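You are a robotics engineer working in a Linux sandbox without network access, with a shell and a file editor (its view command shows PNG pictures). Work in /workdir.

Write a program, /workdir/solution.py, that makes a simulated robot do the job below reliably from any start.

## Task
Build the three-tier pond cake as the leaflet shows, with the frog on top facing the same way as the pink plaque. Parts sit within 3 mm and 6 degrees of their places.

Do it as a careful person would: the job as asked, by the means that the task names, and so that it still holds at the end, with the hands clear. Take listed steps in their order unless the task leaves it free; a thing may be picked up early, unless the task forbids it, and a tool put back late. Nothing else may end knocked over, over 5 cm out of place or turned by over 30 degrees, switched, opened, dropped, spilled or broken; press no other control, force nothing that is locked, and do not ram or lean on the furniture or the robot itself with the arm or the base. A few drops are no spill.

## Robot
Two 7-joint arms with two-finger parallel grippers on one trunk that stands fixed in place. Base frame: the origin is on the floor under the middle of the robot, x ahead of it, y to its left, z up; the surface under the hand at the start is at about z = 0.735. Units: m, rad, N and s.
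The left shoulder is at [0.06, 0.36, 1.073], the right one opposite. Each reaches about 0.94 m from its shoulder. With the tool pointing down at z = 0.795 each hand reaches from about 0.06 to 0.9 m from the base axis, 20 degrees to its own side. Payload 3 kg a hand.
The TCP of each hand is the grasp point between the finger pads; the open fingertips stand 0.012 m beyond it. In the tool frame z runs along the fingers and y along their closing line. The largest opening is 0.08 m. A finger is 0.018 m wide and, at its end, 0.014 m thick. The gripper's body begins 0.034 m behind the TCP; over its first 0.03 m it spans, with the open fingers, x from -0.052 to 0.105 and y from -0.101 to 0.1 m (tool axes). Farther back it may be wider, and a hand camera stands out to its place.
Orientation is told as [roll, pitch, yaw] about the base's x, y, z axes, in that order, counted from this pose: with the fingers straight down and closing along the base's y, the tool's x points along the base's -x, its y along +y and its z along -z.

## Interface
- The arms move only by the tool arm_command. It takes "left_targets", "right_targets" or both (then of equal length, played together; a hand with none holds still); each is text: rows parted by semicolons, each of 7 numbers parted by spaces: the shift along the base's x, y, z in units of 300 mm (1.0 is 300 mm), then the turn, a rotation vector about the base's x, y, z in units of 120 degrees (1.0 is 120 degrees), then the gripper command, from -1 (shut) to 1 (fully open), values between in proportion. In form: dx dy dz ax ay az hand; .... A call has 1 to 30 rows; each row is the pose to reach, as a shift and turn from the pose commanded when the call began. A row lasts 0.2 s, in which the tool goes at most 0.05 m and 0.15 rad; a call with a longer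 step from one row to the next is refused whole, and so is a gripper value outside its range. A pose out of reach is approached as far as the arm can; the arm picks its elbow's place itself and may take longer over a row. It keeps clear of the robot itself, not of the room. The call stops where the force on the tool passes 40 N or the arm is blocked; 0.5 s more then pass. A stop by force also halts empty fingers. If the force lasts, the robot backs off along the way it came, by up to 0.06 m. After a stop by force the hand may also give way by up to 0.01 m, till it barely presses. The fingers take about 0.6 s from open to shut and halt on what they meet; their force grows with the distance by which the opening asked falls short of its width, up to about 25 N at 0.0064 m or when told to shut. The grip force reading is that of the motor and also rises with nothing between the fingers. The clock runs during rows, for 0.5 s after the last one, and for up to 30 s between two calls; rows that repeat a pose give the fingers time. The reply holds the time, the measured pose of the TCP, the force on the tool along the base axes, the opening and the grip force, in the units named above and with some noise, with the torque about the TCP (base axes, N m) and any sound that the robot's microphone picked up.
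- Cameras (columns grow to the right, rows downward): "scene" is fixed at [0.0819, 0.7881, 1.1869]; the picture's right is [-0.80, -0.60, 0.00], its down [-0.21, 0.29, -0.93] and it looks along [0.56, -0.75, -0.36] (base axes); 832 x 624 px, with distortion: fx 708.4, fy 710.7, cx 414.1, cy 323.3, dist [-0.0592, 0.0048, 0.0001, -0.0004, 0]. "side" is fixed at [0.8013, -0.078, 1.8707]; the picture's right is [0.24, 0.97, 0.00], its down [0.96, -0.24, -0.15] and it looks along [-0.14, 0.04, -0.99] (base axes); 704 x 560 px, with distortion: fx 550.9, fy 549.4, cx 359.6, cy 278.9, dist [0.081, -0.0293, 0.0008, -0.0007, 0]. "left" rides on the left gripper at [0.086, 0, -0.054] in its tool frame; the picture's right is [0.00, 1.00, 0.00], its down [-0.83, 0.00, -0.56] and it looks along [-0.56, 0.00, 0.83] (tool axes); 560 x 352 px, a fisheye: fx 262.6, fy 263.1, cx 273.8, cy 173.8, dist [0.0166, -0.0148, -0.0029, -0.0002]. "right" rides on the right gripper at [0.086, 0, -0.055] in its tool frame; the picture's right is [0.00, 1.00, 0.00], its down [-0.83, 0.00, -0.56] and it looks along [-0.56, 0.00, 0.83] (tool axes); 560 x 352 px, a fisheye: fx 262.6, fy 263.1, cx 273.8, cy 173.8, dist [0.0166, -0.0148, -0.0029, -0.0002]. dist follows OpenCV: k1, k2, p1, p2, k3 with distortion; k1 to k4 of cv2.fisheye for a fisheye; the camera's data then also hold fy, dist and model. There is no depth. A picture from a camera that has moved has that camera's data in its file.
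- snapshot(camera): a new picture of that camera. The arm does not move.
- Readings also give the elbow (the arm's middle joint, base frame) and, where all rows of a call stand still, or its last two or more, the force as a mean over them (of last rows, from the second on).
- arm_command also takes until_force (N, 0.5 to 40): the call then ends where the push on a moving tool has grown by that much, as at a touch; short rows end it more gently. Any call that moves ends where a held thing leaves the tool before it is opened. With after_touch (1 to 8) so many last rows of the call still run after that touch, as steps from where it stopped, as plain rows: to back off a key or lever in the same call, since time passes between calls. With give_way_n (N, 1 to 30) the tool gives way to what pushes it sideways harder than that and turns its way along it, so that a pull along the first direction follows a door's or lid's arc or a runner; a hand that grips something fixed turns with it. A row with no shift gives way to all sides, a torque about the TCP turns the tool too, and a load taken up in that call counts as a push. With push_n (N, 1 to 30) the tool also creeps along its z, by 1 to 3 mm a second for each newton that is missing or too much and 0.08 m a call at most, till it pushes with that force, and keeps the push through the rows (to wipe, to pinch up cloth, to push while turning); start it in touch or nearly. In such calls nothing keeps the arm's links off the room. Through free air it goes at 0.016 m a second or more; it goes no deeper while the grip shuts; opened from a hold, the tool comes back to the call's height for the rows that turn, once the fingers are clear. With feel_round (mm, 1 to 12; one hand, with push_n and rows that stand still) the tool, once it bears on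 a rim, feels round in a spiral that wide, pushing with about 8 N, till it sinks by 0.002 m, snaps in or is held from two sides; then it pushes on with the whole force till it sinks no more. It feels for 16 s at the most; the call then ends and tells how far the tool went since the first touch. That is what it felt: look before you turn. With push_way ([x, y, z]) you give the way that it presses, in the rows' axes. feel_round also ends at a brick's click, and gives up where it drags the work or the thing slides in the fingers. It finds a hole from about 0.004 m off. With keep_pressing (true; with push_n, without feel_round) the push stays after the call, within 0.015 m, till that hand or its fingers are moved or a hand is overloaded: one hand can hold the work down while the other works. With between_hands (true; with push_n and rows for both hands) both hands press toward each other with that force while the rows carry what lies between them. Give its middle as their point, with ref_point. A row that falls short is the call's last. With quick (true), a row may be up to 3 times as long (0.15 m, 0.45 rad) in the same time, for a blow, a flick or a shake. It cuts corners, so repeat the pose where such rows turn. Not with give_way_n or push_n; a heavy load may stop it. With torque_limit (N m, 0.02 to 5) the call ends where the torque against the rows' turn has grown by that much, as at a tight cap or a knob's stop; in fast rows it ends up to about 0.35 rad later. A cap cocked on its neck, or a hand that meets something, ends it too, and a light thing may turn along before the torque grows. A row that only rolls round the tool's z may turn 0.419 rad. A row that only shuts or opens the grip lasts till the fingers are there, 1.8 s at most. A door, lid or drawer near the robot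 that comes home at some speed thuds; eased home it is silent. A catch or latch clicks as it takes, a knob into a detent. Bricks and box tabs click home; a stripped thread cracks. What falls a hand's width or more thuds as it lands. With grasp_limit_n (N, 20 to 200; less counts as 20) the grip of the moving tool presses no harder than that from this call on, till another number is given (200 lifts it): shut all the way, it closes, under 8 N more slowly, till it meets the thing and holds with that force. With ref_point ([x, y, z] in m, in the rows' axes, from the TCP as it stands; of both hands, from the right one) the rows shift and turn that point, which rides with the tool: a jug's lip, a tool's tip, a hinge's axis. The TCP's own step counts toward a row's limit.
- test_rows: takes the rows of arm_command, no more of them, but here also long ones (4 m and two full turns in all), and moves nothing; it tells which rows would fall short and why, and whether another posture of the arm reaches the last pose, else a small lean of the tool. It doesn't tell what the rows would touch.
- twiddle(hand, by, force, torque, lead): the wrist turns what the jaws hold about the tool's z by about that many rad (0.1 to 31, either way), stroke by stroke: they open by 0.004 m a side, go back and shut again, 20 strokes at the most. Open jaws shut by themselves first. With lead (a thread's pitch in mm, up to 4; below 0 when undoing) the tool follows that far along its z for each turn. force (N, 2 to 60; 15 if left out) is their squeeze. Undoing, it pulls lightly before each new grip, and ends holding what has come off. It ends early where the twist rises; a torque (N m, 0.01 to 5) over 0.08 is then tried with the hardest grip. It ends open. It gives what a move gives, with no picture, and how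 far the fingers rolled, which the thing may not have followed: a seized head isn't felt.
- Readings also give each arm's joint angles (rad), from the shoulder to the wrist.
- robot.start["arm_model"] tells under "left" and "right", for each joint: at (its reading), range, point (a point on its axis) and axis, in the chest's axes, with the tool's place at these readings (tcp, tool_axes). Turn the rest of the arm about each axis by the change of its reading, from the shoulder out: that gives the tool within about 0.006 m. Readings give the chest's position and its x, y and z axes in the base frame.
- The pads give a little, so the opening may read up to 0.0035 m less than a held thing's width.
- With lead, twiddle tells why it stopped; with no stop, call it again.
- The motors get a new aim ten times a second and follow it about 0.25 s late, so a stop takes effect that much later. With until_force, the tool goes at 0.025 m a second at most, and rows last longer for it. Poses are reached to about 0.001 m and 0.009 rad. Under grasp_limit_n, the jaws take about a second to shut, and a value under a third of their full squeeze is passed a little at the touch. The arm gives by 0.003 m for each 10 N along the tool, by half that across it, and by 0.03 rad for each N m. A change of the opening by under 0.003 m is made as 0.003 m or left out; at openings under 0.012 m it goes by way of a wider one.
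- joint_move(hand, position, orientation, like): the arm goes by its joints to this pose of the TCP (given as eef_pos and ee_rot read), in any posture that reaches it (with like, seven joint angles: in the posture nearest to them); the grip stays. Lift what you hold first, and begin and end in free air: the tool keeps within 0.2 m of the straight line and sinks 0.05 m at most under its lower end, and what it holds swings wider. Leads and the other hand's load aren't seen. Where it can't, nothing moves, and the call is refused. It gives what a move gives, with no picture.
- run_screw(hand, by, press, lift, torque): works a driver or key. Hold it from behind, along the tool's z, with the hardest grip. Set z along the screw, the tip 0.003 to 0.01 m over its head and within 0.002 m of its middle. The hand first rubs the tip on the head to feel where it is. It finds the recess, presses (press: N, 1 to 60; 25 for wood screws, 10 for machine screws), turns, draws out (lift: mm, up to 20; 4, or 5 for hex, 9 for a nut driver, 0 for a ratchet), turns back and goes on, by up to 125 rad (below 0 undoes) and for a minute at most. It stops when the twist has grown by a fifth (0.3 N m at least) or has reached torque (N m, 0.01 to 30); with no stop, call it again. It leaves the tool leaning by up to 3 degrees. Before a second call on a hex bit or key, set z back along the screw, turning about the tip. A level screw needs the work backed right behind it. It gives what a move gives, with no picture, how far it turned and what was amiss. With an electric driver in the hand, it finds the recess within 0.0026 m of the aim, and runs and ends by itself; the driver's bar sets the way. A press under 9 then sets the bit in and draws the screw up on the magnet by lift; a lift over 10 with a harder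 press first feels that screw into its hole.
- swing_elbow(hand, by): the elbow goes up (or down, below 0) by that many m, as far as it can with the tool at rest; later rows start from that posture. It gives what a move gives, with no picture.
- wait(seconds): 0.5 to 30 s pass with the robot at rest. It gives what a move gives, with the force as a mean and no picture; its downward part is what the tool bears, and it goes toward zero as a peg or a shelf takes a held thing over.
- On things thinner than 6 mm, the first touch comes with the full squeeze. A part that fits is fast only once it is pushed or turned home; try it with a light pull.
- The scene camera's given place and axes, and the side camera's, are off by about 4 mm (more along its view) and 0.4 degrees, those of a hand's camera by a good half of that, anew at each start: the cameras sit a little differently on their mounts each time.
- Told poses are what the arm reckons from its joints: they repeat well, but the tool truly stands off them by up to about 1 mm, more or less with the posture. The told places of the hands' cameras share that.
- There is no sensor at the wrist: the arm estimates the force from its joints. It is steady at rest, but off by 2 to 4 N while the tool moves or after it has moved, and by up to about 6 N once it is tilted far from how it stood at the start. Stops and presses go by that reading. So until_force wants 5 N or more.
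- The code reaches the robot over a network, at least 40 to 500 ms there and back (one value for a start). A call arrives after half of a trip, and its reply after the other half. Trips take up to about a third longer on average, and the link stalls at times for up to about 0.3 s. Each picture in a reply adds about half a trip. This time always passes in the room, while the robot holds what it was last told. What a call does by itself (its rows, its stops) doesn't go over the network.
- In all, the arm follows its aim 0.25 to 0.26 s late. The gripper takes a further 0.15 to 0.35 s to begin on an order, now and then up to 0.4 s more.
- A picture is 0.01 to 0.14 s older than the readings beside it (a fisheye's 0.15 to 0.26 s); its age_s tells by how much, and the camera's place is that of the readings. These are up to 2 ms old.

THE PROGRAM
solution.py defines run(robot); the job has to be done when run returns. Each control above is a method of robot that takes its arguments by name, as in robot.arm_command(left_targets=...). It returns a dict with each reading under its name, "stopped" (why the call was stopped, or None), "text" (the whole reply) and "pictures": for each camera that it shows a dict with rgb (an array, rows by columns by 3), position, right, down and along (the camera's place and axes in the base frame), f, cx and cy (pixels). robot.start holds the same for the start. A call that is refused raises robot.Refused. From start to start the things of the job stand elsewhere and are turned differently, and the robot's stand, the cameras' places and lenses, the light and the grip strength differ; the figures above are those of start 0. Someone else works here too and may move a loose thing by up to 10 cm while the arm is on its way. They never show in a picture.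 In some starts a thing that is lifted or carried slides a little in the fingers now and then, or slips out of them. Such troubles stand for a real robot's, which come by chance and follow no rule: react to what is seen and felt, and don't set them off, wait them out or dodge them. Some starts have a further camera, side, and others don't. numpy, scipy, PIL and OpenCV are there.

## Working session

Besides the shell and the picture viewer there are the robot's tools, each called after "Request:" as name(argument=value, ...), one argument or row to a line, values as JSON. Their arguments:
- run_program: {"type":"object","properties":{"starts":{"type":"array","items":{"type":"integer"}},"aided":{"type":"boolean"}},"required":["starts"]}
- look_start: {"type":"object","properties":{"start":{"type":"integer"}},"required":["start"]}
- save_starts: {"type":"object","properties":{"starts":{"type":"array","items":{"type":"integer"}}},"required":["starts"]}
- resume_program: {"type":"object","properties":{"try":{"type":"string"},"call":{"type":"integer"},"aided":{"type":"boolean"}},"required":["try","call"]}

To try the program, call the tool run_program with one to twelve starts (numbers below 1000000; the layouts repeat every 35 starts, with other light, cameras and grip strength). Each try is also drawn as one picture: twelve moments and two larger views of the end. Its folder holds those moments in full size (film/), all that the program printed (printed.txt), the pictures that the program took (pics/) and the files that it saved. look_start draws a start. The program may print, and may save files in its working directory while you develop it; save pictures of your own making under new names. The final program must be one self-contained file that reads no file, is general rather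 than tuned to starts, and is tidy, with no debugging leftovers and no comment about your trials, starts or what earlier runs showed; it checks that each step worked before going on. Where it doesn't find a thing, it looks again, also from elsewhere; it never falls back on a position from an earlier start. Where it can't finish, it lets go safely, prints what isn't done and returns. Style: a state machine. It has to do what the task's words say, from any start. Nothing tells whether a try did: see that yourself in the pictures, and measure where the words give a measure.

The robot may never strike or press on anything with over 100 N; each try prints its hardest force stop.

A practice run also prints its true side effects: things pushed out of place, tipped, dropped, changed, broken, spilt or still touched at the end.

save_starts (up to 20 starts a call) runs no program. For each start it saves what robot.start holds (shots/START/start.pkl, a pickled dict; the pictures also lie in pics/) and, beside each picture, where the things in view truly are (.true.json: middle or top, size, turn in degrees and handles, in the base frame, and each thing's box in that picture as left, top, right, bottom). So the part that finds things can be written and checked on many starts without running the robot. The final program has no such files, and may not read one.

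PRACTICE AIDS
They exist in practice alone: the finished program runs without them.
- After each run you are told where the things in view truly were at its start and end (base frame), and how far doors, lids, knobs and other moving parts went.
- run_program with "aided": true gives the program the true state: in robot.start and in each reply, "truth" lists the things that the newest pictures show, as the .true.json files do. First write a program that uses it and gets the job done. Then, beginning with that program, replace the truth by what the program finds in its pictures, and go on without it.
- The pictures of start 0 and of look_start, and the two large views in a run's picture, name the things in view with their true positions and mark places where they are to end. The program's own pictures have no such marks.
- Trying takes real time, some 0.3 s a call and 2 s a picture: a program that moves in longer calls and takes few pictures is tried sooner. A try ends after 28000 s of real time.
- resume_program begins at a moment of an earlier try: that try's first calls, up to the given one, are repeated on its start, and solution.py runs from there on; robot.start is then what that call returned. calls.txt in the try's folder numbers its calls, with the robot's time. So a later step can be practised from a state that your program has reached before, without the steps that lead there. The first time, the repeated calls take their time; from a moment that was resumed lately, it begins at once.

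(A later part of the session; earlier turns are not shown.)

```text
PART white lily [413.8, -38.8, 735.0] ax [0.0, 0.0, 1.0] yaw -142
PART white lily [438.4, -399.1, 745.9] ax [-0.32, 0.95, 0.0] yaw -161
    confirm middle tier q 0.76 shown 1.00 d [0.7, 2.3, 0.0] foot [0.7, 2.3, 0.0] lean 0.0 spin -2
    confirm middle tier q 0.90 shown 1.00 d [0.3, -0.4, 0.0] foot [0.3, -0.4, 0.0] lean 0.0 spin 0
    confirm middle tier q 0.88 shown 1.00 d [0.7, 1.1, 0.0] foot [0.7, 1.1, 0.0] lean 0.0 spin -0
    confirm middle tier q 0.85 shown 1.00 d [-0.5, -1.0, 0.0] foot [-0.5, -1.0, 0.0] lean 0.0 spin 0
    confirm frog q 0.01 shown 1.00 d [1.6, -0.9, 0.0] foot [1.6, -0.9, 0.0] lean 0.0 spin 38
    confirm frog q 0.02 shown 1.00 d [-6.3, -3.3, 0.0] foot [-6.3, -3.3, 0.0] lean 0.0 spin -40
    confirm frog q 0.02 shown 1.00 d [0.3, -0.2, 0.0] foot [0.3, -0.2, 0.0] lean 0.0 spin -14
    confirm frog q 0.01 shown 1.00 d [3.3, -4.3, 0.0] foot [3.3, -4.3, 0.0] lean 0.0 spin 120
    confirm yellow lily q 0.76 shown 1.00 d [0.0, 0.1, 0.0] foot [0.0, 0.1, 0.0] lean 0.0 spin -0
    confirm yellow lily q 0.68 shown 1.00 d [-1.7, 1.1, 0.0] foot [-1.7, 1.1, 0.0] lean 0.0 spin 0
    confirm yellow lily q 0.74 shown 1.00 d [0.6, -2.2, 0.0] foot [0.6, -2.2, 0.0] lean 0.0 spin -0
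    confirm yellow lily q 0.61 shown 1.00 d [0.4, 2.0, -0.0] foot [0.4, 2.0, -0.0] lean 0.0 spin 0
MISSING {}
[114 t201 cpu22] finish 
calls 116 wall 365 in calls 336

start 13: the program ran to its end; ended at 205 s after 129 calls; force stops 0; side effects: none; picture: runs/016_start13/film.png
truly, at the start (base frame, m): large show cake middle [0.734, -0.043, 0.771], turned -93.0 degrees; cake pillar middle [0.69, 0.295, 0.765], turned 19.0 degrees; cake pillar middle [0.548, 0.084, 0.765], turned 24.0 degrees; cake pillar middle [0.701, 0.149, 0.765], turned 69.0 degrees; cake pillar middle [0.858, 0.405, 0.765], turned 110.0 degrees; middle cake tier middle [0.896, 0.297, 0.787], turned -90.0 degrees; small cake tier middle [0.582, 0.407, 0.76], turned -52.0 degrees; lily pad middle [0.549, 0.179, 0.742], turned -75.0 degrees; sugar frog middle [0.547, 0.019, 0.754], turned 55.0 degrees; white sugar lily middle [0.54, -0.087, 0.753], turned -59.0 degrees; pink sugar lily middle [0.583, -0.374, 0.755], turned -156.0 degrees; yellow sugar lily middle [0.578, -0.261, 0.755], turned 49.0 degrees; white sugar lily middle [0.837, -0.34, 0.753], turned 64.0 degrees; yellow sugar lily middle [0.862, -0.454, 0.755], turned -177.0 degrees; white sugar lily middle [0.598, -0.513, 0.753], turned -164.0 degrees; pink sugar lily middle [0.572, -0.319, 0.755], turned 142.0 degrees
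truly, at the end (base frame, m): large show cake middle [0.734, -0.043, 0.771], turned -93.0 degrees; cake pillar middle [0.69, 0.295, 0.765], turned 19.0 degrees; cake pillar middle [0.548, 0.084, 0.765], turned 24.0 degrees; cake pillar middle [0.701, 0.149, 0.765], turned 69.0 degrees; cake pillar middle [0.858, 0.405, 0.765], turned 110.0 degrees; middle cake tier middle [0.896, 0.297, 0.787], turned -90.0 degrees; small cake tier middle [0.582, 0.407, 0.76], turned -52.0 degrees; lily pad middle [0.549, 0.179, 0.742], turned -75.0 degrees; sugar frog middle [0.547, 0.019, 0.754], turned 55.0 degrees; white sugar lily middle [0.54, -0.087, 0.753], turned -59.0 degrees; pink sugar lily middle [0.583, -0.374, 0.755], turned -156.0 degrees; yellow sugar lily middle [0.578, -0.261, 0.755], turned 49.0 degrees; white sugar lily middle [0.837, -0.34, 0.753], turned 64.0 degrees; yellow sugar lily middle [0.862, -0.454, 0.755], turned -177.0 degrees; white sugar lily middle [0.598, -0.513, 0.753], turned -164.0 degrees; pink sugar lily middle [0.572, -0.319, 0.755], turned 142.0 degrees
 [893.0, 297.8, 735.0] ax [0.0, 0.0, 1.0] yaw -1
PART small tier [581.7, 407.3, 735.0] ax [0.0, 0.0, 1.0] yaw -0
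PART lily pad [548.1, 180.0, 735.0] ax [0.0, 0.0, 1.0] yaw -0
PART frog [546.8, 19.2, 735.0] ax [0.0, 0.0, 1.0] yaw -34
PART bulrush [799.6, -411.1, 741.0] ax [0.0, 0.0, 1.0] yaw -0
PART bulrush [799.8, -282.8, 741.0] ax [0.0, 0.0, 1.0] yaw 0
PART bulrush [799.7, -346.5, 741.0] ax [0.0, 0.0, 1.0] yaw -0
PART pink lily [748.4, -528.9, 735.0] ax [0.0, 0.0, 1.0] yaw 159
PART pink lily [583.5, -372.5, 735.0] ax [0.0, 0.0, 1.0] yaw 131
PART pink lily [572.3, -317.5, 735.0] ax [0.0, 0.0, 1.0] yaw -110
PART yellow lily [861.7, -453.1, 735.0] ax [0.0, 0.0, 1.0] yaw 111
PART yellow lily [577.0, -260.2, 735.0] ax [0.0, 0.0, 1.0] yaw 157
PART pillar [857.9, 404.8, 735.0] ax [0.0, 0.0, 1.0] yaw -0
PART pillar [689.5, 295.2, 735.0] ax [0.0, 0.0, 1.0] yaw 0
PART pillar [547.9, 84.9, 735.0] ax [0.0, 0.0, 1.0] yaw 0
PART pillar [700.5, 149.6, 735.0] ax [0.0, 0.0, 1.0] yaw 0
PART white lily [836.0, -339.9, 735.0] ax [0.0, 0.0, 1.0] yaw 172
PART white lily [539.4, -86.0, 735.0] ax [0.0, 0.0, 1.0] yaw 49
PART white lily [598.0, -512.6, 735.0] ax [0.0, 0.0, 1.0] yaw 123
PART white lily [563.5, -424.1, 735.0] ax [0.0, 0.0, 1.0] yaw 78
    confirm lily pad q 1.03 shown 1.00 d [0.2, -1.3, -0.0] foot [0.2, -1.3, -0.0] lean 0.0 spin -0
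    confirm lily pad q 1.18 shown 1.00 d [0.4, -0.1, -0.0] foot [0.4, -0.1, -0.0] lean 0.0 spin -0
    confirm lily pad q 1.12 shown 1.00 d [0.2, -0.1, -0.0] foot [0.2, -0.1, -0.0] lean 0.0 spin -0
    confirm lily pad q 1.19 shown 1.00 d [-0.4, 0.8, 0.0] foot [-0.4, 0.8, 0.0] lean 0.0 spin 0
    confirm pink lily q 0.58 shown 1.00 d [0.8, 0.2, -0.0] foot [0.8, 0.2, -0.0] lean 0.0 spin 0
    confirm pink lily q 0.65 shown 1.00 d [-0.5, 0.1, 0.0] foot [-0.5, 0.1, 0.0] lean 0.0 spin -0
    confirm pink lily q 0.35 shown 1.00 d [0.4, -3.3, 0.0] foot [0.4, -3.3, 0.0] lean 0.0 spin -0
    confirm pink lily q 0.67 shown 1.00 d [-0.2, 2.9, -0.0] foot [-0.2, 2.9, -0.0] lean 0.0 spin 1
    confirm white lily q 0.57 shown 1.00 d [2.1, -0.5, -0.0] foot [2.1, -0.5, -0.0] lean 0.0 spin -0
    confirm white lily q 0.44 shown 1.00 d [-1.9, 1.3, -0.0] foot [-1.9, 1.3, -0.0] lean 0.0 spin 0
    confirm white lily q 0.54 shown 1.00 d [0.2, -0.8, -0.0] foot [0.2, -0.8, -0.0] lean 0.0 spin -0
    confirm white lily q 0.42 shown 1.00 d [-0.0, 0.2, -0.0] foot [-0.0, 0.2, -0.0] lean 0.0 spin 0
MISSING {}
[127 t200 cpu23] finish 
calls 130 wall 336 in calls 306

start 14: the program ran to its end; ended at 230 s after 136 calls; force stops 0; side effects: none; picture: runs/016_start14/film.png
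truly, at the start (base frame, m): large show cake middle [0.635, 0.02, 0.771], turned -90.0 degrees; cake pillar middle [0.476, 0.469, 0.765], turned 151.0 degrees; cake pillar middle [0.762, 0.477, 0.765], turned -122.0 degrees; cake pillar middle [0.443, 0.076, 0.765], turned -144.0 degrees; cake pillar middle [0.452, -0.055, 0.765], turned -80.0 degrees; middle cake tier middle [0.63, 0.255, 0.787], turned -110.0 degrees; small cake tier middle [0.818, 0.223, 0.76], turned -30.0 degrees; lily pad middle [0.618, 0.407, 0.742], turned -7.0 degrees; sugar frog middle [0.478, -0.346, 0.754], turned 168.0 degrees; white sugar lily middle [0.785, -0.248, 0.746], turned -68.0 degrees; pink sugar lily middle [0.464, 0.015, 0.755], turned 83.0 degrees; yellow sugar lily middle [0.722, -0.116, 0.748], turned 10.0 degrees; white sugar lily middle [0.577, -0.135, 0.753], turned 68.0 degrees; yellow sugar lily middle [0.484, -0.17, 0.755], turned 167.0 degrees; white sugar lily middle [0.704, -0.482, 0.753], turned -73.0 degrees; pink sugar lily middle [0.629, -0.407, 0.755], turned -47.0 degrees
truly, at the end (base frame, m): large show cake middle [0.635, 0.02, 0.771], turned -90.0 degrees; cake pillar middle [0.476, 0.469, 0.765], turned 151.0 degrees; cake pillar middle [0.762, 0.477, 0.765], turned -122.0 degrees; cake pillar middle [0.443, 0.076, 0.765], turned -144.0 degrees; cake pillar middle [0.452, -0.055, 0.765], turned -80.0 degrees; middle cake tier middle [0.63, 0.255, 0.787], turned -110.0 degrees; small cake tier middle [0.818, 0.223, 0.76], turned -30.0 degrees; lily pad middle [0.618, 0.407, 0.742], turned -7.0 degrees; sugar frog middle [0.478, -0.346, 0.754], turned 168.0 degrees; white sugar lily middle [0.785, -0.248, 0.746], turned -68.0 degrees; pink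 sugar lily middle [0.464, 0.015, 0.755], turned 83.0 degrees; yellow sugar lily middle [0.722, -0.116, 0.748], turned 10.0 degrees; white sugar lily middle [0.577, -0.135, 0.753], turned 68.0 degrees; yellow sugar lily middle [0.484, -0.17, 0.755], turned 167.0 degrees; white sugar lily middle [0.704, -0.482, 0.753], turned -73.0 degrees; pink sugar lily middle [0.629, -0.407, 0.755], turned -47.0 degrees
6
PART middle tier [627.0, 253.2, 735.0] ax [0.0, 0.0, 1.0] yaw 71
PART small tier [817.2, 223.2, 735.0] ax [0.0, 0.0, 1.0] yaw -0
PART lily pad [616.1, 406.7, 735.0] ax [0.0, 0.0, 1.0] yaw -0
PART frog [478.3, -346.2, 735.0] ax [0.0, 0.0, 1.0] yaw 79
PART bulrush [699.1, -297.4, 741.0] ax [0.0, 0.0, 1.0] yaw 0
PART bulrush [699.1, -361.1, 741.0] ax [0.0, 0.0, 1.0] yaw -0
PART bulrush [699.3, -233.0, 741.0] ax [0.0, 0.0, 1.0] yaw 0
PART pink lily [629.9, -406.6, 735.0] ax [0.0, 0.0, 1.0] yaw 60
PART pink lily [465.3, 15.8, 735.0] ax [0.0, 0.0, 1.0] yaw -169
PART pink lily [508.1, -407.7, 735.0] ax [0.0, 0.0, 1.0] yaw 115
PART yellow lily [484.5, -169.1, 735.0] ax [0.0, 0.0, 1.0] yaw -85
PART yellow lily [725.0, -132.6, 748.4] ax [-0.18, 0.98, 0.0] yaw 9
PART pillar [476.0, 468.9, 735.0] ax [0.0, 0.0, 1.0] yaw 0
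PART pillar [761.9, 475.9, 735.0] ax [0.0, 0.0, 1.0] yaw 0
PART pillar [761.9, 475.9, 735.0] ax [0.0, 0.0, 1.0] yaw 0
PART pillar [443.4, 75.8, 735.0] ax [0.0, 0.0, 1.0] yaw 0
PART white lily [578.0, -134.6, 735.0] ax [0.0, 0.0, 1.0] yaw 176
PART white lily [704.3, -481.3, 735.0] ax [0.0, 0.0, 1.0] yaw 35
PART white lily [769.1, -338.2, 735.0] ax [0.0, 0.0, 1.0] yaw -120
PART white lily [768.5, -248.2, 746.0] ax [0.96, 0.27, -0.0] yaw 106
    confirm lily pad q 1.12 shown 1.00 d [1.7, 0.7, 0.0] foot [1.7, 0.7, 0.0] lean 0.0 spin 0
    confirm lily pad q 1.20 shown 1.00 d [-0.0, -0.4, -0.0] foot [-0.0, -0.4, -0.0] lean 0.0 spin -0
    confirm lily pad q 1.17 shown 1.00 d [-0.1, 0.1, 0.0] foot [-0.1, 0.1, 0.0] lean 0.0 spin 0
    confirm lily pad q 1.22 shown 1.00 d [0.0, 0.0, 0.0] foot [0.0, 0.0, 0.0] lean 0.0 spin 0
    confirm pink lily q 0.76 shown 1.00 d [0.2, 0.1, 0.0] foot [0.2, 0.1, 0.0] lean 0.0 spin 0
    confirm pink lily q 0.69 shown 1.00 d [-1.6, 0.8, 0.0] foot [-1.6, 0.8, 0.0] lean 0.0 spin 0
    confirm pink lily q 0.58 shown 1.00 d [0.7, -3.2, 0.0] foot [0.7, -3.2, 0.0] lean 0.0 spin -0
    confirm pink lily q 0.65 shown 1.00 d [0.4, 3.2, 0.0] foot [0.4, 3.2, 0.0] lean 0.0 spin 0
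    confirm white lily q 0.77 shown 1.00 d [-0.0, 0.1, 0.0] foot [-0.0, 0.1, 0.0] lean 0.0 spin 0
    confirm white lily q 0.73 shown 1.00 d [-1.2, 0.8, 0.0] foot [-1.2, 0.8, 0.0] lean 0.0 spin -0
    confirm white lily q 0.68 shown 1.00 d [-0.7, -2.3, -0.0] foot [-0.7, -2.3, -0.0] lean 0.0 spin -0
    confirm white lily q 0.73 shown 1.00 d [1.3, 2.2, 0.0] foot [1.3, 2.2, 0.0] lean 0.0 spin 0
MISSING {}
[134 t226 cpu21] finish 
calls 137 wall 370 in calls 344

start 15: the program ran to its end; ended at 197 s after 111 calls; force stops 0; side effects: none; picture: runs/016_start15/film.png
truly, at the start (base frame, m): large show cake middle [0.628, -0.04, 0.771], turned -87.0 degrees; cake pillar middle [0.647, 0.131, 0.765], turned -2.0 degrees; cake pillar middle [0.471, 0.289, 0.765], turned 39.0 degrees; cake pillar middle [0.812, 0.393, 0.765], turned -130.0 degrees; cake pillar middle [0.439, 0.068, 0.765], turned 71.0 degrees; middle cake tier middle [0.702, 0.241, 0.787], turned -98.0 degrees; small cake tier middle [0.875, 0.059, 0.76], turned 128.0 degrees; lily pad middle [0.646, 0.384, 0.742], turned -68.0 degrees; sugar frog middle [0.421, -0.015, 0.754], turned -11.0 degrees; white sugar lily middle [0.462, -0.166, 0.753], turned 10.0 degrees; pink sugar lily middle [0.685, -0.488, 0.755], turned 136.0 degrees; yellow sugar lily middle [0.448, -0.34, 0.755], turned -26.0 degrees; white sugar lily middle [0.507, -0.349, 0.753], turned -161.0 degrees; yellow sugar lily middle [0.518, -0.226, 0.749], turned -95.0 degrees; white sugar lily middle [0.484, -0.409, 0.753], turned 138.0 degrees; pink sugar lily middle [0.768, -0.206, 0.755], turned 176.0 degrees
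truly, at the end (base frame, m): large show cake middle [0.628, -0.04, 0.771], turned -87.0 degrees; cake pillar middle [0.647, 0.131, 0.765], turned -2.0 degrees; cake pillar middle [0.471, 0.289, 0.765], turned 39.0 degrees; cake pillar middle [0.812, 0.393, 0.765], turned -130.0 degrees; cake pillar middle [0.439, 0.068, 0.765], turned 71.0 degrees; middle cake tier middle [0.702, 0.241, 0.787], turned -98.0 degrees; small cake tier middle [0.875, 0.059, 0.76], turned 128.0 degrees; lily pad middle [0.646, 0.384, 0.742], turned -68.0 degrees; sugar frog middle [0.467, -0.088, 0.754], turned -11.0 degrees; white sugar lily middle [0.462, -0.166, 0.753], turned 10.0 degrees; pink sugar lily middle [0.685, -0.488, 0.755], turned 136.0 degrees; yellow sugar lily middle [0.448, -0.34, 0.755], turned -26.0 degrees; white sugar lily middle [0.507, -0.349, 0.753], turned -161.0 degrees; yellow sugar lily middle [0.518, -0.226, 0.749], turned -95.0 degrees; white sugar lily middle [0.484, -0.409, 0.753], turned 138.0 degrees; pink sugar lily middle [0.768, -0.206, 0.755], turned 176.0 degrees
iddle tier [703.1, 239.7, 735.0] ax [0.0, 0.0, 1.0] yaw 146
PART small tier [874.1, 59.6, 735.0] ax [0.0, 0.0, 1.0] yaw -0
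PART lily pad [644.4, 383.9, 735.0] ax [0.0, 0.0, 1.0] yaw 0
PART frog [421.7, -13.5, 735.0] ax [0.0, 0.0, 1.0] yaw -102
PART bulrush [698.8, -411.8, 741.0] ax [0.0, 0.0, 1.0] yaw 0
PART bulrush [698.8, -348.1, 741.0] ax [0.0, 0.0, 1.0] yaw 0
PART bulrush [699.3, -282.7, 741.0] ax [0.0, 0.0, 1.0] yaw 0
PART pink lily [464.4, -228.3, 735.0] ax [0.0, 0.0, 1.0] yaw 34
PART pink lily [685.2, -486.9, 735.0] ax [0.0, 0.0, 1.0] yaw 64
PART pink lily [769.2, -205.1, 735.0] ax [0.0, 0.0, 1.0] yaw 104
PART yellow lily [449.0, -340.6, 735.0] ax [0.0, 0.0, 1.0] yaw -98
PART yellow lily [535.0, -227.5, 748.6] ax [-1.0, 0.08, -0.01] yaw -95
PART pillar [471.8, 289.2, 735.0] ax [0.0, 0.0, 1.0] yaw 0
PART pillar [812.9, 393.2, 735.0] ax [0.0, 0.0, 1.0] yaw 0
PART pillar [439.4, 67.9, 735.0] ax [0.0, 0.0, 1.0] yaw 0
PART pillar [646.7, 131.0, 735.0] ax [0.0, 0.0, 1.0] yaw 0
PART white lily [463.4, -165.7, 735.0] ax [0.0, 0.0, 1.0] yaw 118
PART white lily [484.7, -408.5, 735.0] ax [0.0, 0.0, 1.0] yaw 66
PART white lily [508.1, -348.8, 735.0] ax [0.0, 0.0, 1.0] yaw -53
PART white lily [493.1, -290.2, 735.0] ax [0.0, 0.0, 1.0] yaw -144
    confirm middle tier q 0.78 shown 1.00 d [-1.1, 2.1, 0.0] foot [-1.1, 2.1, 0.0] lean 0.0 spin 30
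    confirm middle tier q 0.93 shown 1.00 d [0.7, -0.8, -0.0] foot [0.7, -0.8, -0.0] lean 0.0 spin -0
    confirm middle tier q 0.80 shown 1.00 d [0.2, 1.3, 0.0] foot [0.2, 1.3, 0.0] lean 0.0 spin -0
    confirm middle tier q 0.86 shown 1.00 d [-0.5, -1.3, -0.0] foot [-0.5, -1.3, -0.0] lean 0.0 spin 0
    confirm frog q 0.53 shown 1.00 d [-0.2, -1.3, 0.0] foot [-0.2, -1.3, 0.0] lean 0.0 spin 2
    confirm frog q 0.64 shown 1.00 d [0.0, -0.2, 0.0] foot [0.0, -0.2, 0.0] lean 0.0 spin -2
    confirm frog q 0.02 shown 1.00 d [-3.8, 7.4, -0.0] foot [-3.8, 7.4, -0.0] lean 0.0 spin 74
    confirm frog q 0.03 shown 1.00 d [-5.4, -4.4, 0.0] foot [-5.4, -4.4, 0.0] lean 0.0 spin 176
    confirm yellow lily q 0.70 shown 1.00 d [-0.1, 0.6, 0.0] foot [-0.1, 0.6, 0.0] lean 0.0 spin 0
    confirm yellow lily q 0.69 shown 1.00 d [-1.6, 0.5, 0.0] foot [-1.6, 0.5, 0.0] lean 0.0 spin 0
    confirm yellow lily q 0.83 shown 1.00 d [0.5, -2.0, 0.0] foot [0.5, -2.0, 0.0] lean 0.0 spin 0
    confirm yellow lily q 0.66 shown 1.00 d [0.4, 2.2, 0.0] foot [0.4, 2.2, 0.0] lean 0.0 spin 0
MISSING {}
[110 t194 cpu23] finish 
calls 112 wall 351 in calls 325

start 16: the program ran to its end; ended at 308 s after 160 calls; force stops 0; side effects: none; picture: runs/016_start16/film.png
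truly, at the start (base frame, m): large show cake middle [0.532, -0.006, 0.771], turned 88.0 degrees; cake pillar middle [0.73, 0.391, 0.765], turned 117.0 degrees; cake pillar middle [0.509, 0.16, 0.765], turned 12.0 degrees; cake pillar middle [0.494, 0.384, 0.765], turned 60.0 degrees; cake pillar middle [0.749, 0.074, 0.765], turned 75.0 degrees; middle cake tier middle [0.658, 0.217, 0.787], turned 89.0 degrees; small cake tier middle [0.622, 0.363, 0.76], turned 178.0 degrees; lily pad middle [0.53, 0.317, 0.742], turned -132.0 degrees; sugar frog middle [0.345, -0.292, 0.754], turned 18.0 degrees; white sugar lily middle [0.403, -0.351, 0.753], turned 102.0 degrees; pink sugar lily middle [0.352, 0.016, 0.755], turned -13.0 degrees; yellow sugar lily middle [0.359, -0.463, 0.755], turned 1.0 degrees; white sugar lily middle [0.734, -0.308, 0.746], turned -67.0 degrees; yellow sugar lily middle [0.444, -0.184, 0.755], turned -12.0 degrees; white sugar lily middle [0.473, -0.445, 0.753], turned 61.0 degrees; pink sugar lily middle [0.353, -0.352, 0.755], turned 91.0 degrees
truly, at the end (base frame, m): large show cake middle [0.532, -0.006, 0.771], turned 88.0 degrees; cake pillar middle [0.73, 0.391, 0.765], turned 117.0 degrees; cake pillar middle [0.509, 0.16, 0.765], turned 12.0 degrees; cake pillar middle [0.494, 0.384, 0.765], turned 60.0 degrees; cake pillar middle [0.749, 0.074, 0.765], turned 75.0 degrees; middle cake tier middle [0.658, 0.217, 0.787], turned 89.0 degrees; small cake tier middle [0.622, 0.363, 0.76], turned 178.0 degrees; lily pad middle [0.53, 0.317, 0.742], turned -132.0 degrees; sugar frog middle [0.345, -0.292, 0.754], turned 18.0 degrees; white sugar lily middle [0.403, -0.351, 0.753], turned 102.0 degrees; pink sugar lily middle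 [0.352, 0.016, 0.755], turned -13.0 degrees; yellow sugar lily middle [0.359, -0.463, 0.755], turned 1.0 degrees; white sugar lily middle [0.734, -0.308, 0.746], turned -67.0 degrees; yellow sugar lily middle [0.444, -0.184, 0.755], turned -12.0 degrees; white sugar lily middle [0.473, -0.445, 0.753], turned 61.0 degrees; pink sugar lily middle [0.353, -0.352, 0.755], turned 91.0 degrees
T middle tier [656.8, 218.3, 735.0] ax [0.0, 0.0, 1.0] yaw -1
PART small tier [622.1, 362.9, 735.0] ax [0.0, 0.0, 1.0] yaw -0
PART lily pad [527.4, 316.2, 735.0] ax [0.0, 0.0, 1.0] yaw -0
PART frog [344.5, -291.4, 735.0] ax [0.0, 0.0, 1.0] yaw -72
PART bulrush [598.3, -411.9, 741.0] ax [0.0, 0.0, 1.0] yaw -0
PART bulrush [598.6, -348.1, 741.0] ax [0.0, 0.0, 1.0] yaw -0
PART bulrush [598.5, -283.6, 741.0] ax [0.0, 0.0, 1.0] yaw -0
PART pink lily [353.6, -352.5, 735.0] ax [0.0, 0.0, 1.0] yaw -161
PART pink lily [385.5, -180.2, 735.0] ax [0.0, 0.0, 1.0] yaw 71
PART pink lily [352.8, 15.8, 735.0] ax [0.0, 0.0, 1.0] yaw -86
PART yellow lily [359.4, -462.4, 735.0] ax [0.0, 0.0, 1.0] yaw 109
PART yellow lily [444.4, -184.5, 735.0] ax [0.0, 0.0, 1.0] yaw -85
PART pillar [729.5, 390.1, 735.0] ax [0.0, 0.0, 1.0] yaw 0
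PART pillar [493.9, 383.3, 735.0] ax [0.0, 0.0, 1.0] yaw -0
PART pillar [748.8, 73.1, 735.0] ax [0.0, 0.0, 1.0] yaw 0
PART pillar [748.6, 73.6, 735.0] ax [0.0, 0.0, 1.0] yaw 0
PART white lily [404.0, -351.5, 735.0] ax [0.0, 0.0, 1.0] yaw 30
PART white lily [473.4, -444.8, 735.0] ax [0.0, 0.0, 1.0] yaw 169
PART white lily [748.3, -300.4, 746.0] ax [-0.88, -0.47, 0.0] yaw -62
PART white lily [373.7, 269.9, 748.0] ax [0.87, -0.5, -0.0] yaw 60
    confirm small tier q 0.69 shown 1.00 d [-0.5, 0.6, -0.0] foot [-0.5, 0.6, -0.0] lean 0.0 spin -0
    confirm small tier q 0.70 shown 1.00 d [-0.2, -0.2, -0.0] foot [-0.2, -0.2, -0.0] lean 0.0 spin -0
    confirm small tier q 0.66 shown 1.00 d [0.3, -0.0, -0.0] foot [0.3, -0.0, -0.0] lean 0.0 spin -0
    confirm small tier q 0.64 shown 1.00 d [-0.3, -0.0, -0.0] foot [-0.3, -0.0, -0.0] lean 0.0 spin -0
    confirm bulrush q 1.08 shown 1.00 d [0.7, 0.8, -0.0] foot [0.7, 0.8, -0.0] lean 0.0 spin -0
    confirm bulrush q 1.14 shown 0.99 d [-1.2, -0.1, -0.0] foot [-1.2, -0.1, -0.0] lean 0.0 spin 0
    confirm bulrush q 1.19 shown 1.00 d [0.7, -0.8, 0.0] foot [0.7, -0.8, 0.0] lean 0.0 spin 0
    confirm bulrush q 1.00 shown 0.99 d [-0.1, 1.3, -0.0] foot [-0.1, 1.3, -0.0] lean 0.0 spin -0
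    confirm pillar q 1.21 shown 1.00 d [0.3, 0.8, 0.0] foot [0.3, 0.8, 0.0] lean 0.0 spin 0
    confirm pillar q 1.02 shown 1.00 d [-0.7, 0.2, 0.0] foot [-0.7, 0.2, 0.0] lean 0.0 spin 0
    confirm pillar q 1.07 shown 1.00 d [0.2, -0.3, 0.0] foot [0.2, -0.3, 0.0] lean 0.0 spin 0
    confirm pillar q 1.09 shown 1.00 d [0.3, 0.4, 0.0] foot [0.3, 0.4, 0.0] lean 0.0 spin 0
MISSING {}
[158 t303 cpu36] finish 
calls 161 wall 460 in calls 416

start 22: the program ran to its end; ended at 217 s after 129 calls; force stops 0; side effects: none; picture: runs/016_start22/film.png
truly, at the start (base frame, m): large show cake middle [0.635, -0.03, 0.771], turned -90.0 degrees; cake pillar middle [0.671, 0.168, 0.765], turned 169.0 degrees; cake pillar middle [0.622, 0.175, 0.765], turned 30.0 degrees; cake pillar middle [0.443, 0.196, 0.765], turned -172.0 degrees; cake pillar middle [0.614, 0.245, 0.765], turned 175.0 degrees; middle cake tier middle [0.807, 0.212, 0.787], turned -10.0 degrees; small cake tier middle [0.813, 0.384, 0.76], turned -72.0 degrees; lily pad middle [0.691, 0.401, 0.742], turned -138.0 degrees; sugar frog middle [0.472, 0.146, 0.754], turned 12.0 degrees; white sugar lily middle [0.621, -0.522, 0.753], turned 140.0 degrees; pink sugar lily middle [0.449, -0.454, 0.755], turned -28.0 degrees; yellow sugar lily middle [0.474, -0.181, 0.755], turned 47.0 degrees; white sugar lily middle [0.49, -0.231, 0.753], turned -139.0 degrees; yellow sugar lily middle [0.753, -0.26, 0.755], turned 89.0 degrees; white sugar lily middle [0.683, -0.173, 0.746], turned -139.0 degrees; pink sugar lily middle [0.692, -0.466, 0.755], turned 94.0 degrees
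truly, at the end (base frame, m): large show cake middle [0.635, -0.03, 0.771], turned -90.0 degrees; cake pillar middle [0.671, 0.168, 0.765], turned 169.0 degrees; cake pillar middle [0.622, 0.175, 0.765], turned 30.0 degrees; cake pillar middle [0.443, 0.196, 0.765], turned -172.0 degrees; cake pillar middle [0.614, 0.245, 0.765], turned 175.0 degrees; middle cake tier middle [0.807, 0.212, 0.787], turned -10.0 degrees; small cake tier middle [0.813, 0.384, 0.76], turned -72.0 degrees; lily pad middle [0.691, 0.401, 0.742], turned -138.0 degrees; sugar frog middle [0.472, 0.146, 0.754], turned 12.0 degrees; white sugar lily middle [0.621, -0.522, 0.753], turned 140.0 degrees; pink sugar lily middle [0.449, -0.454, 0.755], turned -28.0 degrees; yellow sugar lily middle [0.474, -0.181, 0.755], turned 47.0 degrees; white sugar lily middle [0.49, -0.231, 0.753], turned -139.0 degrees; yellow sugar lily middle [0.753, -0.26, 0.755], turned 89.0 degrees; white sugar lily middle [0.683, -0.173, 0.746], turned -139.0 degrees; pink sugar lily middle [0.692, -0.466, 0.755], turned 94.0 degrees
06.1, 213.3, 735.0] ax [0.0, 0.0, 1.0] yaw 82
PART small tier [813.3, 383.2, 735.0] ax [0.0, 0.0, 1.0] yaw -0
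PART lily pad [691.8, 400.3, 735.0] ax [0.0, 0.0, 1.0] yaw -0
PART frog [472.3, 146.2, 735.0] ax [0.0, 0.0, 1.0] yaw -77
PART bulrush [698.8, -347.8, 741.0] ax [0.0, 0.0, 1.0] yaw -0
PART bulrush [698.8, -411.6, 741.0] ax [0.0, 0.0, 1.0] yaw 0
PART bulrush [698.5, -283.9, 741.0] ax [0.0, 0.0, 1.0] yaw -0
PART pink lily [450.8, -454.5, 735.0] ax [0.0, 0.0, 1.0] yaw 80
PART pink lily [692.1, -466.3, 735.0] ax [0.0, 0.0, 1.0] yaw -159
PART pink lily [700.2, -219.0, 741.0] ax [0.0, 0.0, 1.0] yaw 18
PART yellow lily [754.2, -260.5, 735.0] ax [0.0, 0.0, 1.0] yaw -164
PART yellow lily [474.7, -180.7, 735.0] ax [0.0, 0.0, 1.0] yaw 155
PART pillar [671.9, 168.3, 735.0] ax [0.0, 0.0, 1.0] yaw 0
PART pillar [620.8, 174.1, 735.0] ax [0.0, 0.0, 1.0] yaw 0
PART pillar [615.3, 243.7, 735.0] ax [0.0, 0.0, 1.0] yaw -0
PART pillar [444.3, 196.2, 735.0] ax [0.0, 0.0, 1.0] yaw 0
PART white lily [422.1, -303.7, 735.0] ax [0.0, 0.0, 1.0] yaw 173
PART white lily [621.4, -521.3, 735.0] ax [0.0, 0.0, 1.0] yaw -112
PART white lily [491.3, -231.3, 735.0] ax [0.0, 0.0, 1.0] yaw 148
PART white lily [694.4, -185.0, 746.0] ax [-0.67, 0.74, 0.0] yaw -137
    confirm lily pad q 1.13 shown 1.00 d [-0.7, 1.3, -0.0] foot [-0.7, 1.3, -0.0] lean 0.0 spin -0
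    confirm lily pad q 1.15 shown 1.00 d [0.1, -0.3, -0.0] foot [0.1, -0.3, -0.0] lean 0.0 spin -0
    confirm lily pad q 1.13 shown 1.00 d [0.3, 0.3, -0.0] foot [0.3, 0.3, -0.0] lean 0.0 spin -0
    confirm lily pad q 1.20 shown 1.00 d [-0.4, -0.2, -0.0] foot [-0.4, -0.2, -0.0] lean 0.0 spin -0
    confirm pink lily q 0.66 shown 1.00 d [-0.2, -0.2, 0.0] foot [-0.2, -0.2, 0.0] lean 0.0 spin -0
    confirm pink lily q 0.57 shown 1.00 d [-1.9, 1.4, 0.0] foot [-1.9, 1.4, 0.0] lean 0.0 spin 0
    confirm pink lily q 0.65 shown 1.00 d [-0.6, -1.2, 0.0] foot [-0.6, -1.2, 0.0] lean 0.0 spin 0
    confirm pink lily q 0.57 shown 1.00 d [1.7, 1.3, 0.0] foot [1.7, 1.3, 0.0] lean 0.0 spin -0
    confirm white lily q 0.43 shown 1.00 d [-0.5, 0.2, 0.0] foot [-0.5, 0.2, 0.0] lean 0.0 spin 0
    confirm white lily q 0.51 shown 1.00 d [-1.5, 1.0, 0.0] foot [-1.5, 1.0, 0.0] lean 0.0 spin -0
    confirm white lily q 0.70 shown 1.00 d [0.1, -2.3, -0.0] foot [0.1, -2.3, -0.0] lean 0.0 spin 0
    confirm white lily q 0.46 shown 1.00 d [1.0, 2.1, 0.0] foot [1.0, 2.1, 0.0] lean 0.0 spin 0
MISSING {}
[128 t215 cpu25] finish 
calls 130 wall 352 in calls 322

start 26: the program ran to its end; ended at 208 s after 124 calls; force stops 0; side effects: none; picture: runs/016_start26/film.png
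truly, at the start (base frame, m): large show cake middle [0.735, 0.02, 0.771], turned -90.0 degrees; cake pillar middle [0.562, 0.157, 0.765], turned 48.0 degrees; cake pillar middle [0.72, 0.224, 0.765], turned -144.0 degrees; cake pillar middle [0.664, 0.283, 0.765], turned 58.0 degrees; cake pillar middle [0.653, 0.449, 0.745], turned 169.0 degrees; middle cake tier middle [0.895, 0.277, 0.787], turned -26.0 degrees; small cake tier middle [0.812, 0.415, 0.76], turned 3.0 degrees; lily pad middle [0.539, 0.368, 0.742], turned -4.0 degrees; sugar frog middle [0.531, -0.178, 0.754], turned -54.0 degrees; white sugar lily middle [0.566, 0.058, 0.753], turned 21.0 degrees; pink sugar lily middle [0.576, -0.253, 0.755], turned 58.0 degrees; yellow sugar lily middle [0.591, -0.322, 0.755], turned -141.0 degrees; white sugar lily middle [0.545, -0.006, 0.753], turned -74.0 degrees; yellow sugar lily middle [0.78, -0.427, 0.755], turned -120.0 degrees; white sugar lily middle [0.664, -0.466, 0.753], turned 7.0 degrees; pink sugar lily middle [0.85, -0.322, 0.755], turned -82.0 degrees
truly, at the end (base frame, m): large show cake middle [0.735, 0.02, 0.771], turned -90.0 degrees; cake pillar middle [0.562, 0.157, 0.765], turned 48.0 degrees; cake pillar middle [0.72, 0.224, 0.765], turned -144.0 degrees; cake pillar middle [0.664, 0.283, 0.765], turned 58.0 degrees; cake pillar middle [0.653, 0.449, 0.745], turned 169.0 degrees; middle cake tier middle [0.895, 0.277, 0.787], turned -26.0 degrees; small cake tier middle [0.812, 0.415, 0.76], turned 3.0 degrees; lily pad middle [0.539, 0.368, 0.742], turned -4.0 degrees; sugar frog middle [0.531, -0.178, 0.754], turned -54.0 degrees; white sugar lily middle [0.566, 0.058, 0.753], turned 21.0 degrees; pink sugar lily middle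 [0.576, -0.253, 0.755], turned 58.0 degrees; yellow sugar lily middle [0.591, -0.322, 0.755], turned -141.0 degrees; white sugar lily middle [0.545, -0.006, 0.753], turned -74.0 degrees; yellow sugar lily middle [0.78, -0.427, 0.755], turned -120.0 degrees; white sugar lily middle [0.664, -0.466, 0.753], turned 7.0 degrees; pink sugar lily middle [0.85, -0.322, 0.755], turned -82.0 degrees
ART middle tier [893.4, 278.7, 735.0] ax [0.0, 0.0, 1.0] yaw 62
PART small tier [812.2, 414.5, 735.0] ax [0.0, 0.0, 1.0] yaw -0
PART lily pad [539.3, 367.3, 750.0] ax [0.0, 0.0, -1.0] yaw -180
PART frog [532.5, -177.4, 735.0] ax [0.0, 0.0, 1.0] yaw -144
PART bulrush [799.6, -362.0, 741.0] ax [0.0, 0.0, 1.0] yaw 0
PART bulrush [800.3, -233.3, 741.0] ax [0.0, 0.0, 1.0] yaw 0
PART bulrush [800.4, -297.1, 741.0] ax [0.0, 0.0, 1.0] yaw -0
PART pink lily [838.1, -193.0, 735.0] ax [0.0, 0.0, 1.0] yaw 163
PART pink lily [851.4, -321.9, 735.0] ax [0.0, 0.0, 1.0] yaw -154
PART pink lily [576.3, -253.8, 735.0] ax [0.0, 0.0, 1.0] yaw 166
PART yellow lily [779.8, -426.9, 735.0] ax [0.0, 0.0, 1.0] yaw 168
PART yellow lily [592.3, -322.3, 735.0] ax [0.0, 0.0, 1.0] yaw 147
PART pillar [720.4, 223.7, 735.0] ax [0.0, 0.0, 1.0] yaw 0
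PART pillar [562.3, 156.9, 735.0] ax [0.0, 0.0, 1.0] yaw 0
PART pillar [664.0, 283.6, 735.0] ax [0.0, 0.0, 1.0] yaw -0
PART pillar [646.9, 419.0, 745.1] ax [0.18, 0.98, -0.0] yaw -13
PART white lily [714.3, -444.8, 735.0] ax [0.0, 0.0, 1.0] yaw 155
PART white lily [545.8, -5.5, 735.0] ax [0.0, 0.0, 1.0] yaw -146
PART white lily [567.1, 58.6, 735.0] ax [0.0, 0.0, 1.0] yaw 129
PART white lily [664.2, -465.3, 772.0] ax [0.0, 0.0, -1.0] yaw 150
    confirm small tier q 0.60 shown 1.00 d [0.4, 1.3, -0.0] foot [0.4, 1.3, -0.0] lean 0.0 spin -0
    confirm small tier q 0.46 shown 1.00 d [-0.4, -2.7, -0.0] foot [-0.4, -2.7, -0.0] lean 0.0 spin -0
    confirm small tier q 0.58 shown 1.00 d [0.8, 4.0, -0.0] foot [0.8, 4.0, -0.0] lean 0.0 spin -0
    confirm small tier q 0.43 shown 1.00 d [-1.4, -2.1, -0.0] foot [-1.4, -2.1, -0.0] lean 0.0 spin -0
    confirm bulrush q 1.15 shown 0.99 d [-0.1, 1.0, 0.0] foot [-0.1, 1.0, 0.0] lean 0.0 spin 0
    confirm bulrush q 1.20 shown 0.99 d [-0.8, 0.4, 0.0] foot [-0.8, 0.4, 0.0] lean 0.0 spin 0
    confirm bulrush q 1.16 shown 0.99 d [0.0, -0.9, 0.0] foot [0.0, -0.9, 0.0] lean 0.0 spin 0
    confirm bulrush q 1.11 shown 0.99 d [0.5, 1.2, -0.0] foot [0.5, 1.2, -0.0] lean 0.0 spin 0
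    confirm pillar q 1.19 shown 1.00 d [0.1, -0.1, 0.0] foot [0.1, -0.1, 0.0] lean 0.0 spin 0
    confirm pillar q 1.18 shown 1.00 d [-0.2, 0.9, 0.0] foot [-0.2, 0.9, 0.0] lean 0.0 spin 0
    confirm pillar q 1.18 shown 1.00 d [-0.5, -0.9, 0.0] foot [-0.5, -0.9, 0.0] lean 0.0 spin 0
    confirm pillar q 1.23 shown 1.00 d [0.6, 0.4, 0.0] foot [0.6, 0.4, 0.0] lean 0.0 spin 0
MISSING {}
[123 t205 cpu24] finish 
calls 125 wall 357 in calls 328

start 27: the program ran to its end; ended at 218 s after 116 calls; force stops 0; side effects: none; picture: runs/016_start27/film.png
truly, at the start (base frame, m): large show cake middle [0.671, -0.079, 0.771], turned -89.0 degrees; cake pillar middle [0.528, 0.11, 0.745], turned -62.0 degrees; cake pillar middle [0.835, 0.245, 0.765], turned 138.0 degrees; cake pillar middle [0.781, 0.259, 0.765], turned 89.0 degrees; cake pillar middle [0.514, 0.243, 0.765], turned 107.0 degrees; middle cake tier middle [0.765, 0.147, 0.787], turned -89.0 degrees; small cake tier middle [0.64, 0.367, 0.76], turned -143.0 degrees; lily pad middle [0.667, 0.27, 0.742], turned 163.0 degrees; sugar frog middle [0.494, -0.152, 0.754], turned -80.0 degrees; white sugar lily middle [0.507, -0.052, 0.753], turned -133.0 degrees; pink sugar lily middle [0.718, -0.557, 0.755], turned -80.0 degrees; yellow sugar lily middle [0.533, -0.559, 0.755], turned 118.0 degrees; white sugar lily middle [0.527, -0.429, 0.753], turned -174.0 degrees; yellow sugar lily middle [0.562, -0.349, 0.755], turned -58.0 degrees; white sugar lily middle [0.549, -0.252, 0.753], turned -21.0 degrees; pink sugar lily middle [0.684, -0.557, 0.755], turned -106.0 degrees
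truly, at the end (base frame, m): large show cake middle [0.723, -0.088, 0.771], turned -86.0 degrees; cake pillar middle [0.528, 0.11, 0.745], turned -62.0 degrees; cake pillar middle [0.835, 0.245, 0.765], turned 138.0 degrees; cake pillar middle [0.781, 0.259, 0.765], turned 89.0 degrees; cake pillar middle [0.514, 0.243, 0.765], turned 107.0 degrees; middle cake tier middle [0.765, 0.147, 0.787], turned -89.0 degrees; small cake tier middle [0.64, 0.367, 0.76], turned -143.0 degrees; lily pad middle [0.667, 0.27, 0.742], turned 163.0 degrees; sugar frog middle [0.494, -0.152, 0.754], turned -80.0 degrees; white sugar lily middle [0.507, -0.052, 0.753], turned -133.0 degrees; pink sugar lily middle [0.718, -0.557, 0.755], turned -80.0 degrees; yellow sugar lily middle [0.533, -0.559, 0.755], turned 118.0 degrees; white sugar lily middle [0.527, -0.429, 0.753], turned -174.0 degrees; yellow sugar lily middle [0.562, -0.349, 0.755], turned -58.0 degrees; white sugar lily middle [0.549, -0.252, 0.753], turned -21.0 degrees; pink sugar lily middle [0.684, -0.557, 0.755], turned -106.0 degrees
middle tier [765.1, 149.1, 735.0] ax [0.0, 0.0, 1.0] yaw 1
PART small tier [638.7, 366.0, 735.0] ax [0.0, 0.0, 1.0] yaw 0
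PART lily pad [663.9, 269.6, 735.0] ax [0.0, 0.0, 1.0] yaw 0
PART frog [495.5, -152.4, 735.0] ax [0.0, 0.0, 1.0] yaw -169
PART bulrush [747.8, -397.0, 741.0] ax [0.0, 0.0, 1.0] yaw 0
PART bulrush [747.7, -460.9, 741.0] ax [0.0, 0.0, 1.0] yaw -0
PART bulrush [748.0, -333.4, 741.0] ax [0.0, 0.0, 1.0] yaw -0
PART pink lily [683.4, -556.9, 774.0] ax [0.0, -0.0, -1.0] yaw 1
PART pink lily [799.1, -550.8, 735.0] ax [0.0, 0.0, 1.0] yaw 177
PART pink lily [717.6, -556.2, 735.0] ax [0.0, 0.0, 1.0] yaw -152
PART yellow lily [532.7, -558.4, 735.0] ax [0.0, 0.0, 1.0] yaw 46
PART yellow lily [562.9, -348.9, 735.0] ax [0.0, 0.0, 1.0] yaw 50
PART pillar [835.2, 245.5, 735.0] ax [0.0, 0.0, 1.0] yaw 0
PART pillar [781.4, 259.5, 735.0] ax [0.0, 0.0, 1.0] yaw 0
PART pillar [514.1, 243.1, 735.0] ax [0.0, 0.0, 1.0] yaw 0
PART pillar [554.1, 123.8, 745.0] ax [-0.88, -0.48, -0.0] yaw -61
PART white lily [549.3, -251.3, 735.0] ax [0.0, 0.0, 1.0] yaw 88
PART white lily [513.3, -341.0, 735.0] ax [0.0, 0.0, 1.0] yaw 101
PART white lily [527.4, -429.5, 735.0] ax [0.0, 0.0, 1.0] yaw -66
PART white lily [507.8, -51.9, 735.0] ax [0.0, 0.0, 1.0] yaw 155
    confirm middle tier q 0.87 shown 1.00 d [-0.5, -1.5, 0.0] foot [-0.5, -1.5, 0.0] lean 0.0 spin 0
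    confirm middle tier q 0.88 shown 1.00 d [0.9, -0.7, 0.0] foot [0.9, -0.7, 0.0] lean 0.0 spin -0
    confirm middle tier q 0.89 shown 1.00 d [0.1, 1.7, 0.0] foot [0.1, 1.7, 0.0] lean 0.0 spin -0
    confirm middle tier q 0.94 shown 1.00 d [-0.8, -1.7, 0.0] foot [-0.8, -1.7, 0.0] lean 0.0 spin 0
    confirm frog q 0.69 shown 1.00 d [-0.2, 0.8, 0.0] foot [-0.2, 0.8, 0.0] lean 0.0 spin 0
    confirm frog q 0.67 shown 1.00 d [-0.4, 0.3, 0.0] foot [-0.4, 0.3, 0.0] lean 0.0 spin -1
    confirm frog q 0.60 shown 1.00 d [-0.4, -1.0, 0.0] foot [-0.4, -1.0, 0.0] lean 0.0 spin 1
    confirm frog q 0.61 shown 1.00 d [0.6, 0.9, 0.0] foot [0.6, 0.9, 0.0] lean 0.0 spin -1
    confirm yellow lily q 0.74 shown 1.00 d [0.2, -0.1, -0.0] foot [0.2, -0.1, -0.0] lean 0.0 spin 0
    confirm yellow lily q 0.65 shown 1.00 d [-1.0, 0.3, 0.0] foot [-1.0, 0.3, 0.0] lean 0.0 spin -0
    confirm yellow lily q 0.66 shown 1.00 d [-0.0, 0.2, 0.0] foot [-0.0, 0.2, 0.0] lean 0.0 spin 0
    confirm yellow lily q 0.81 shown 1.00 d [0.8, -0.5, 0.0] foot [0.8, -0.5, 0.0] lean 0.0 spin -0
MISSING {}
[115 t214 cpu22] finish 
calls 117 wall 338 in calls 311
```

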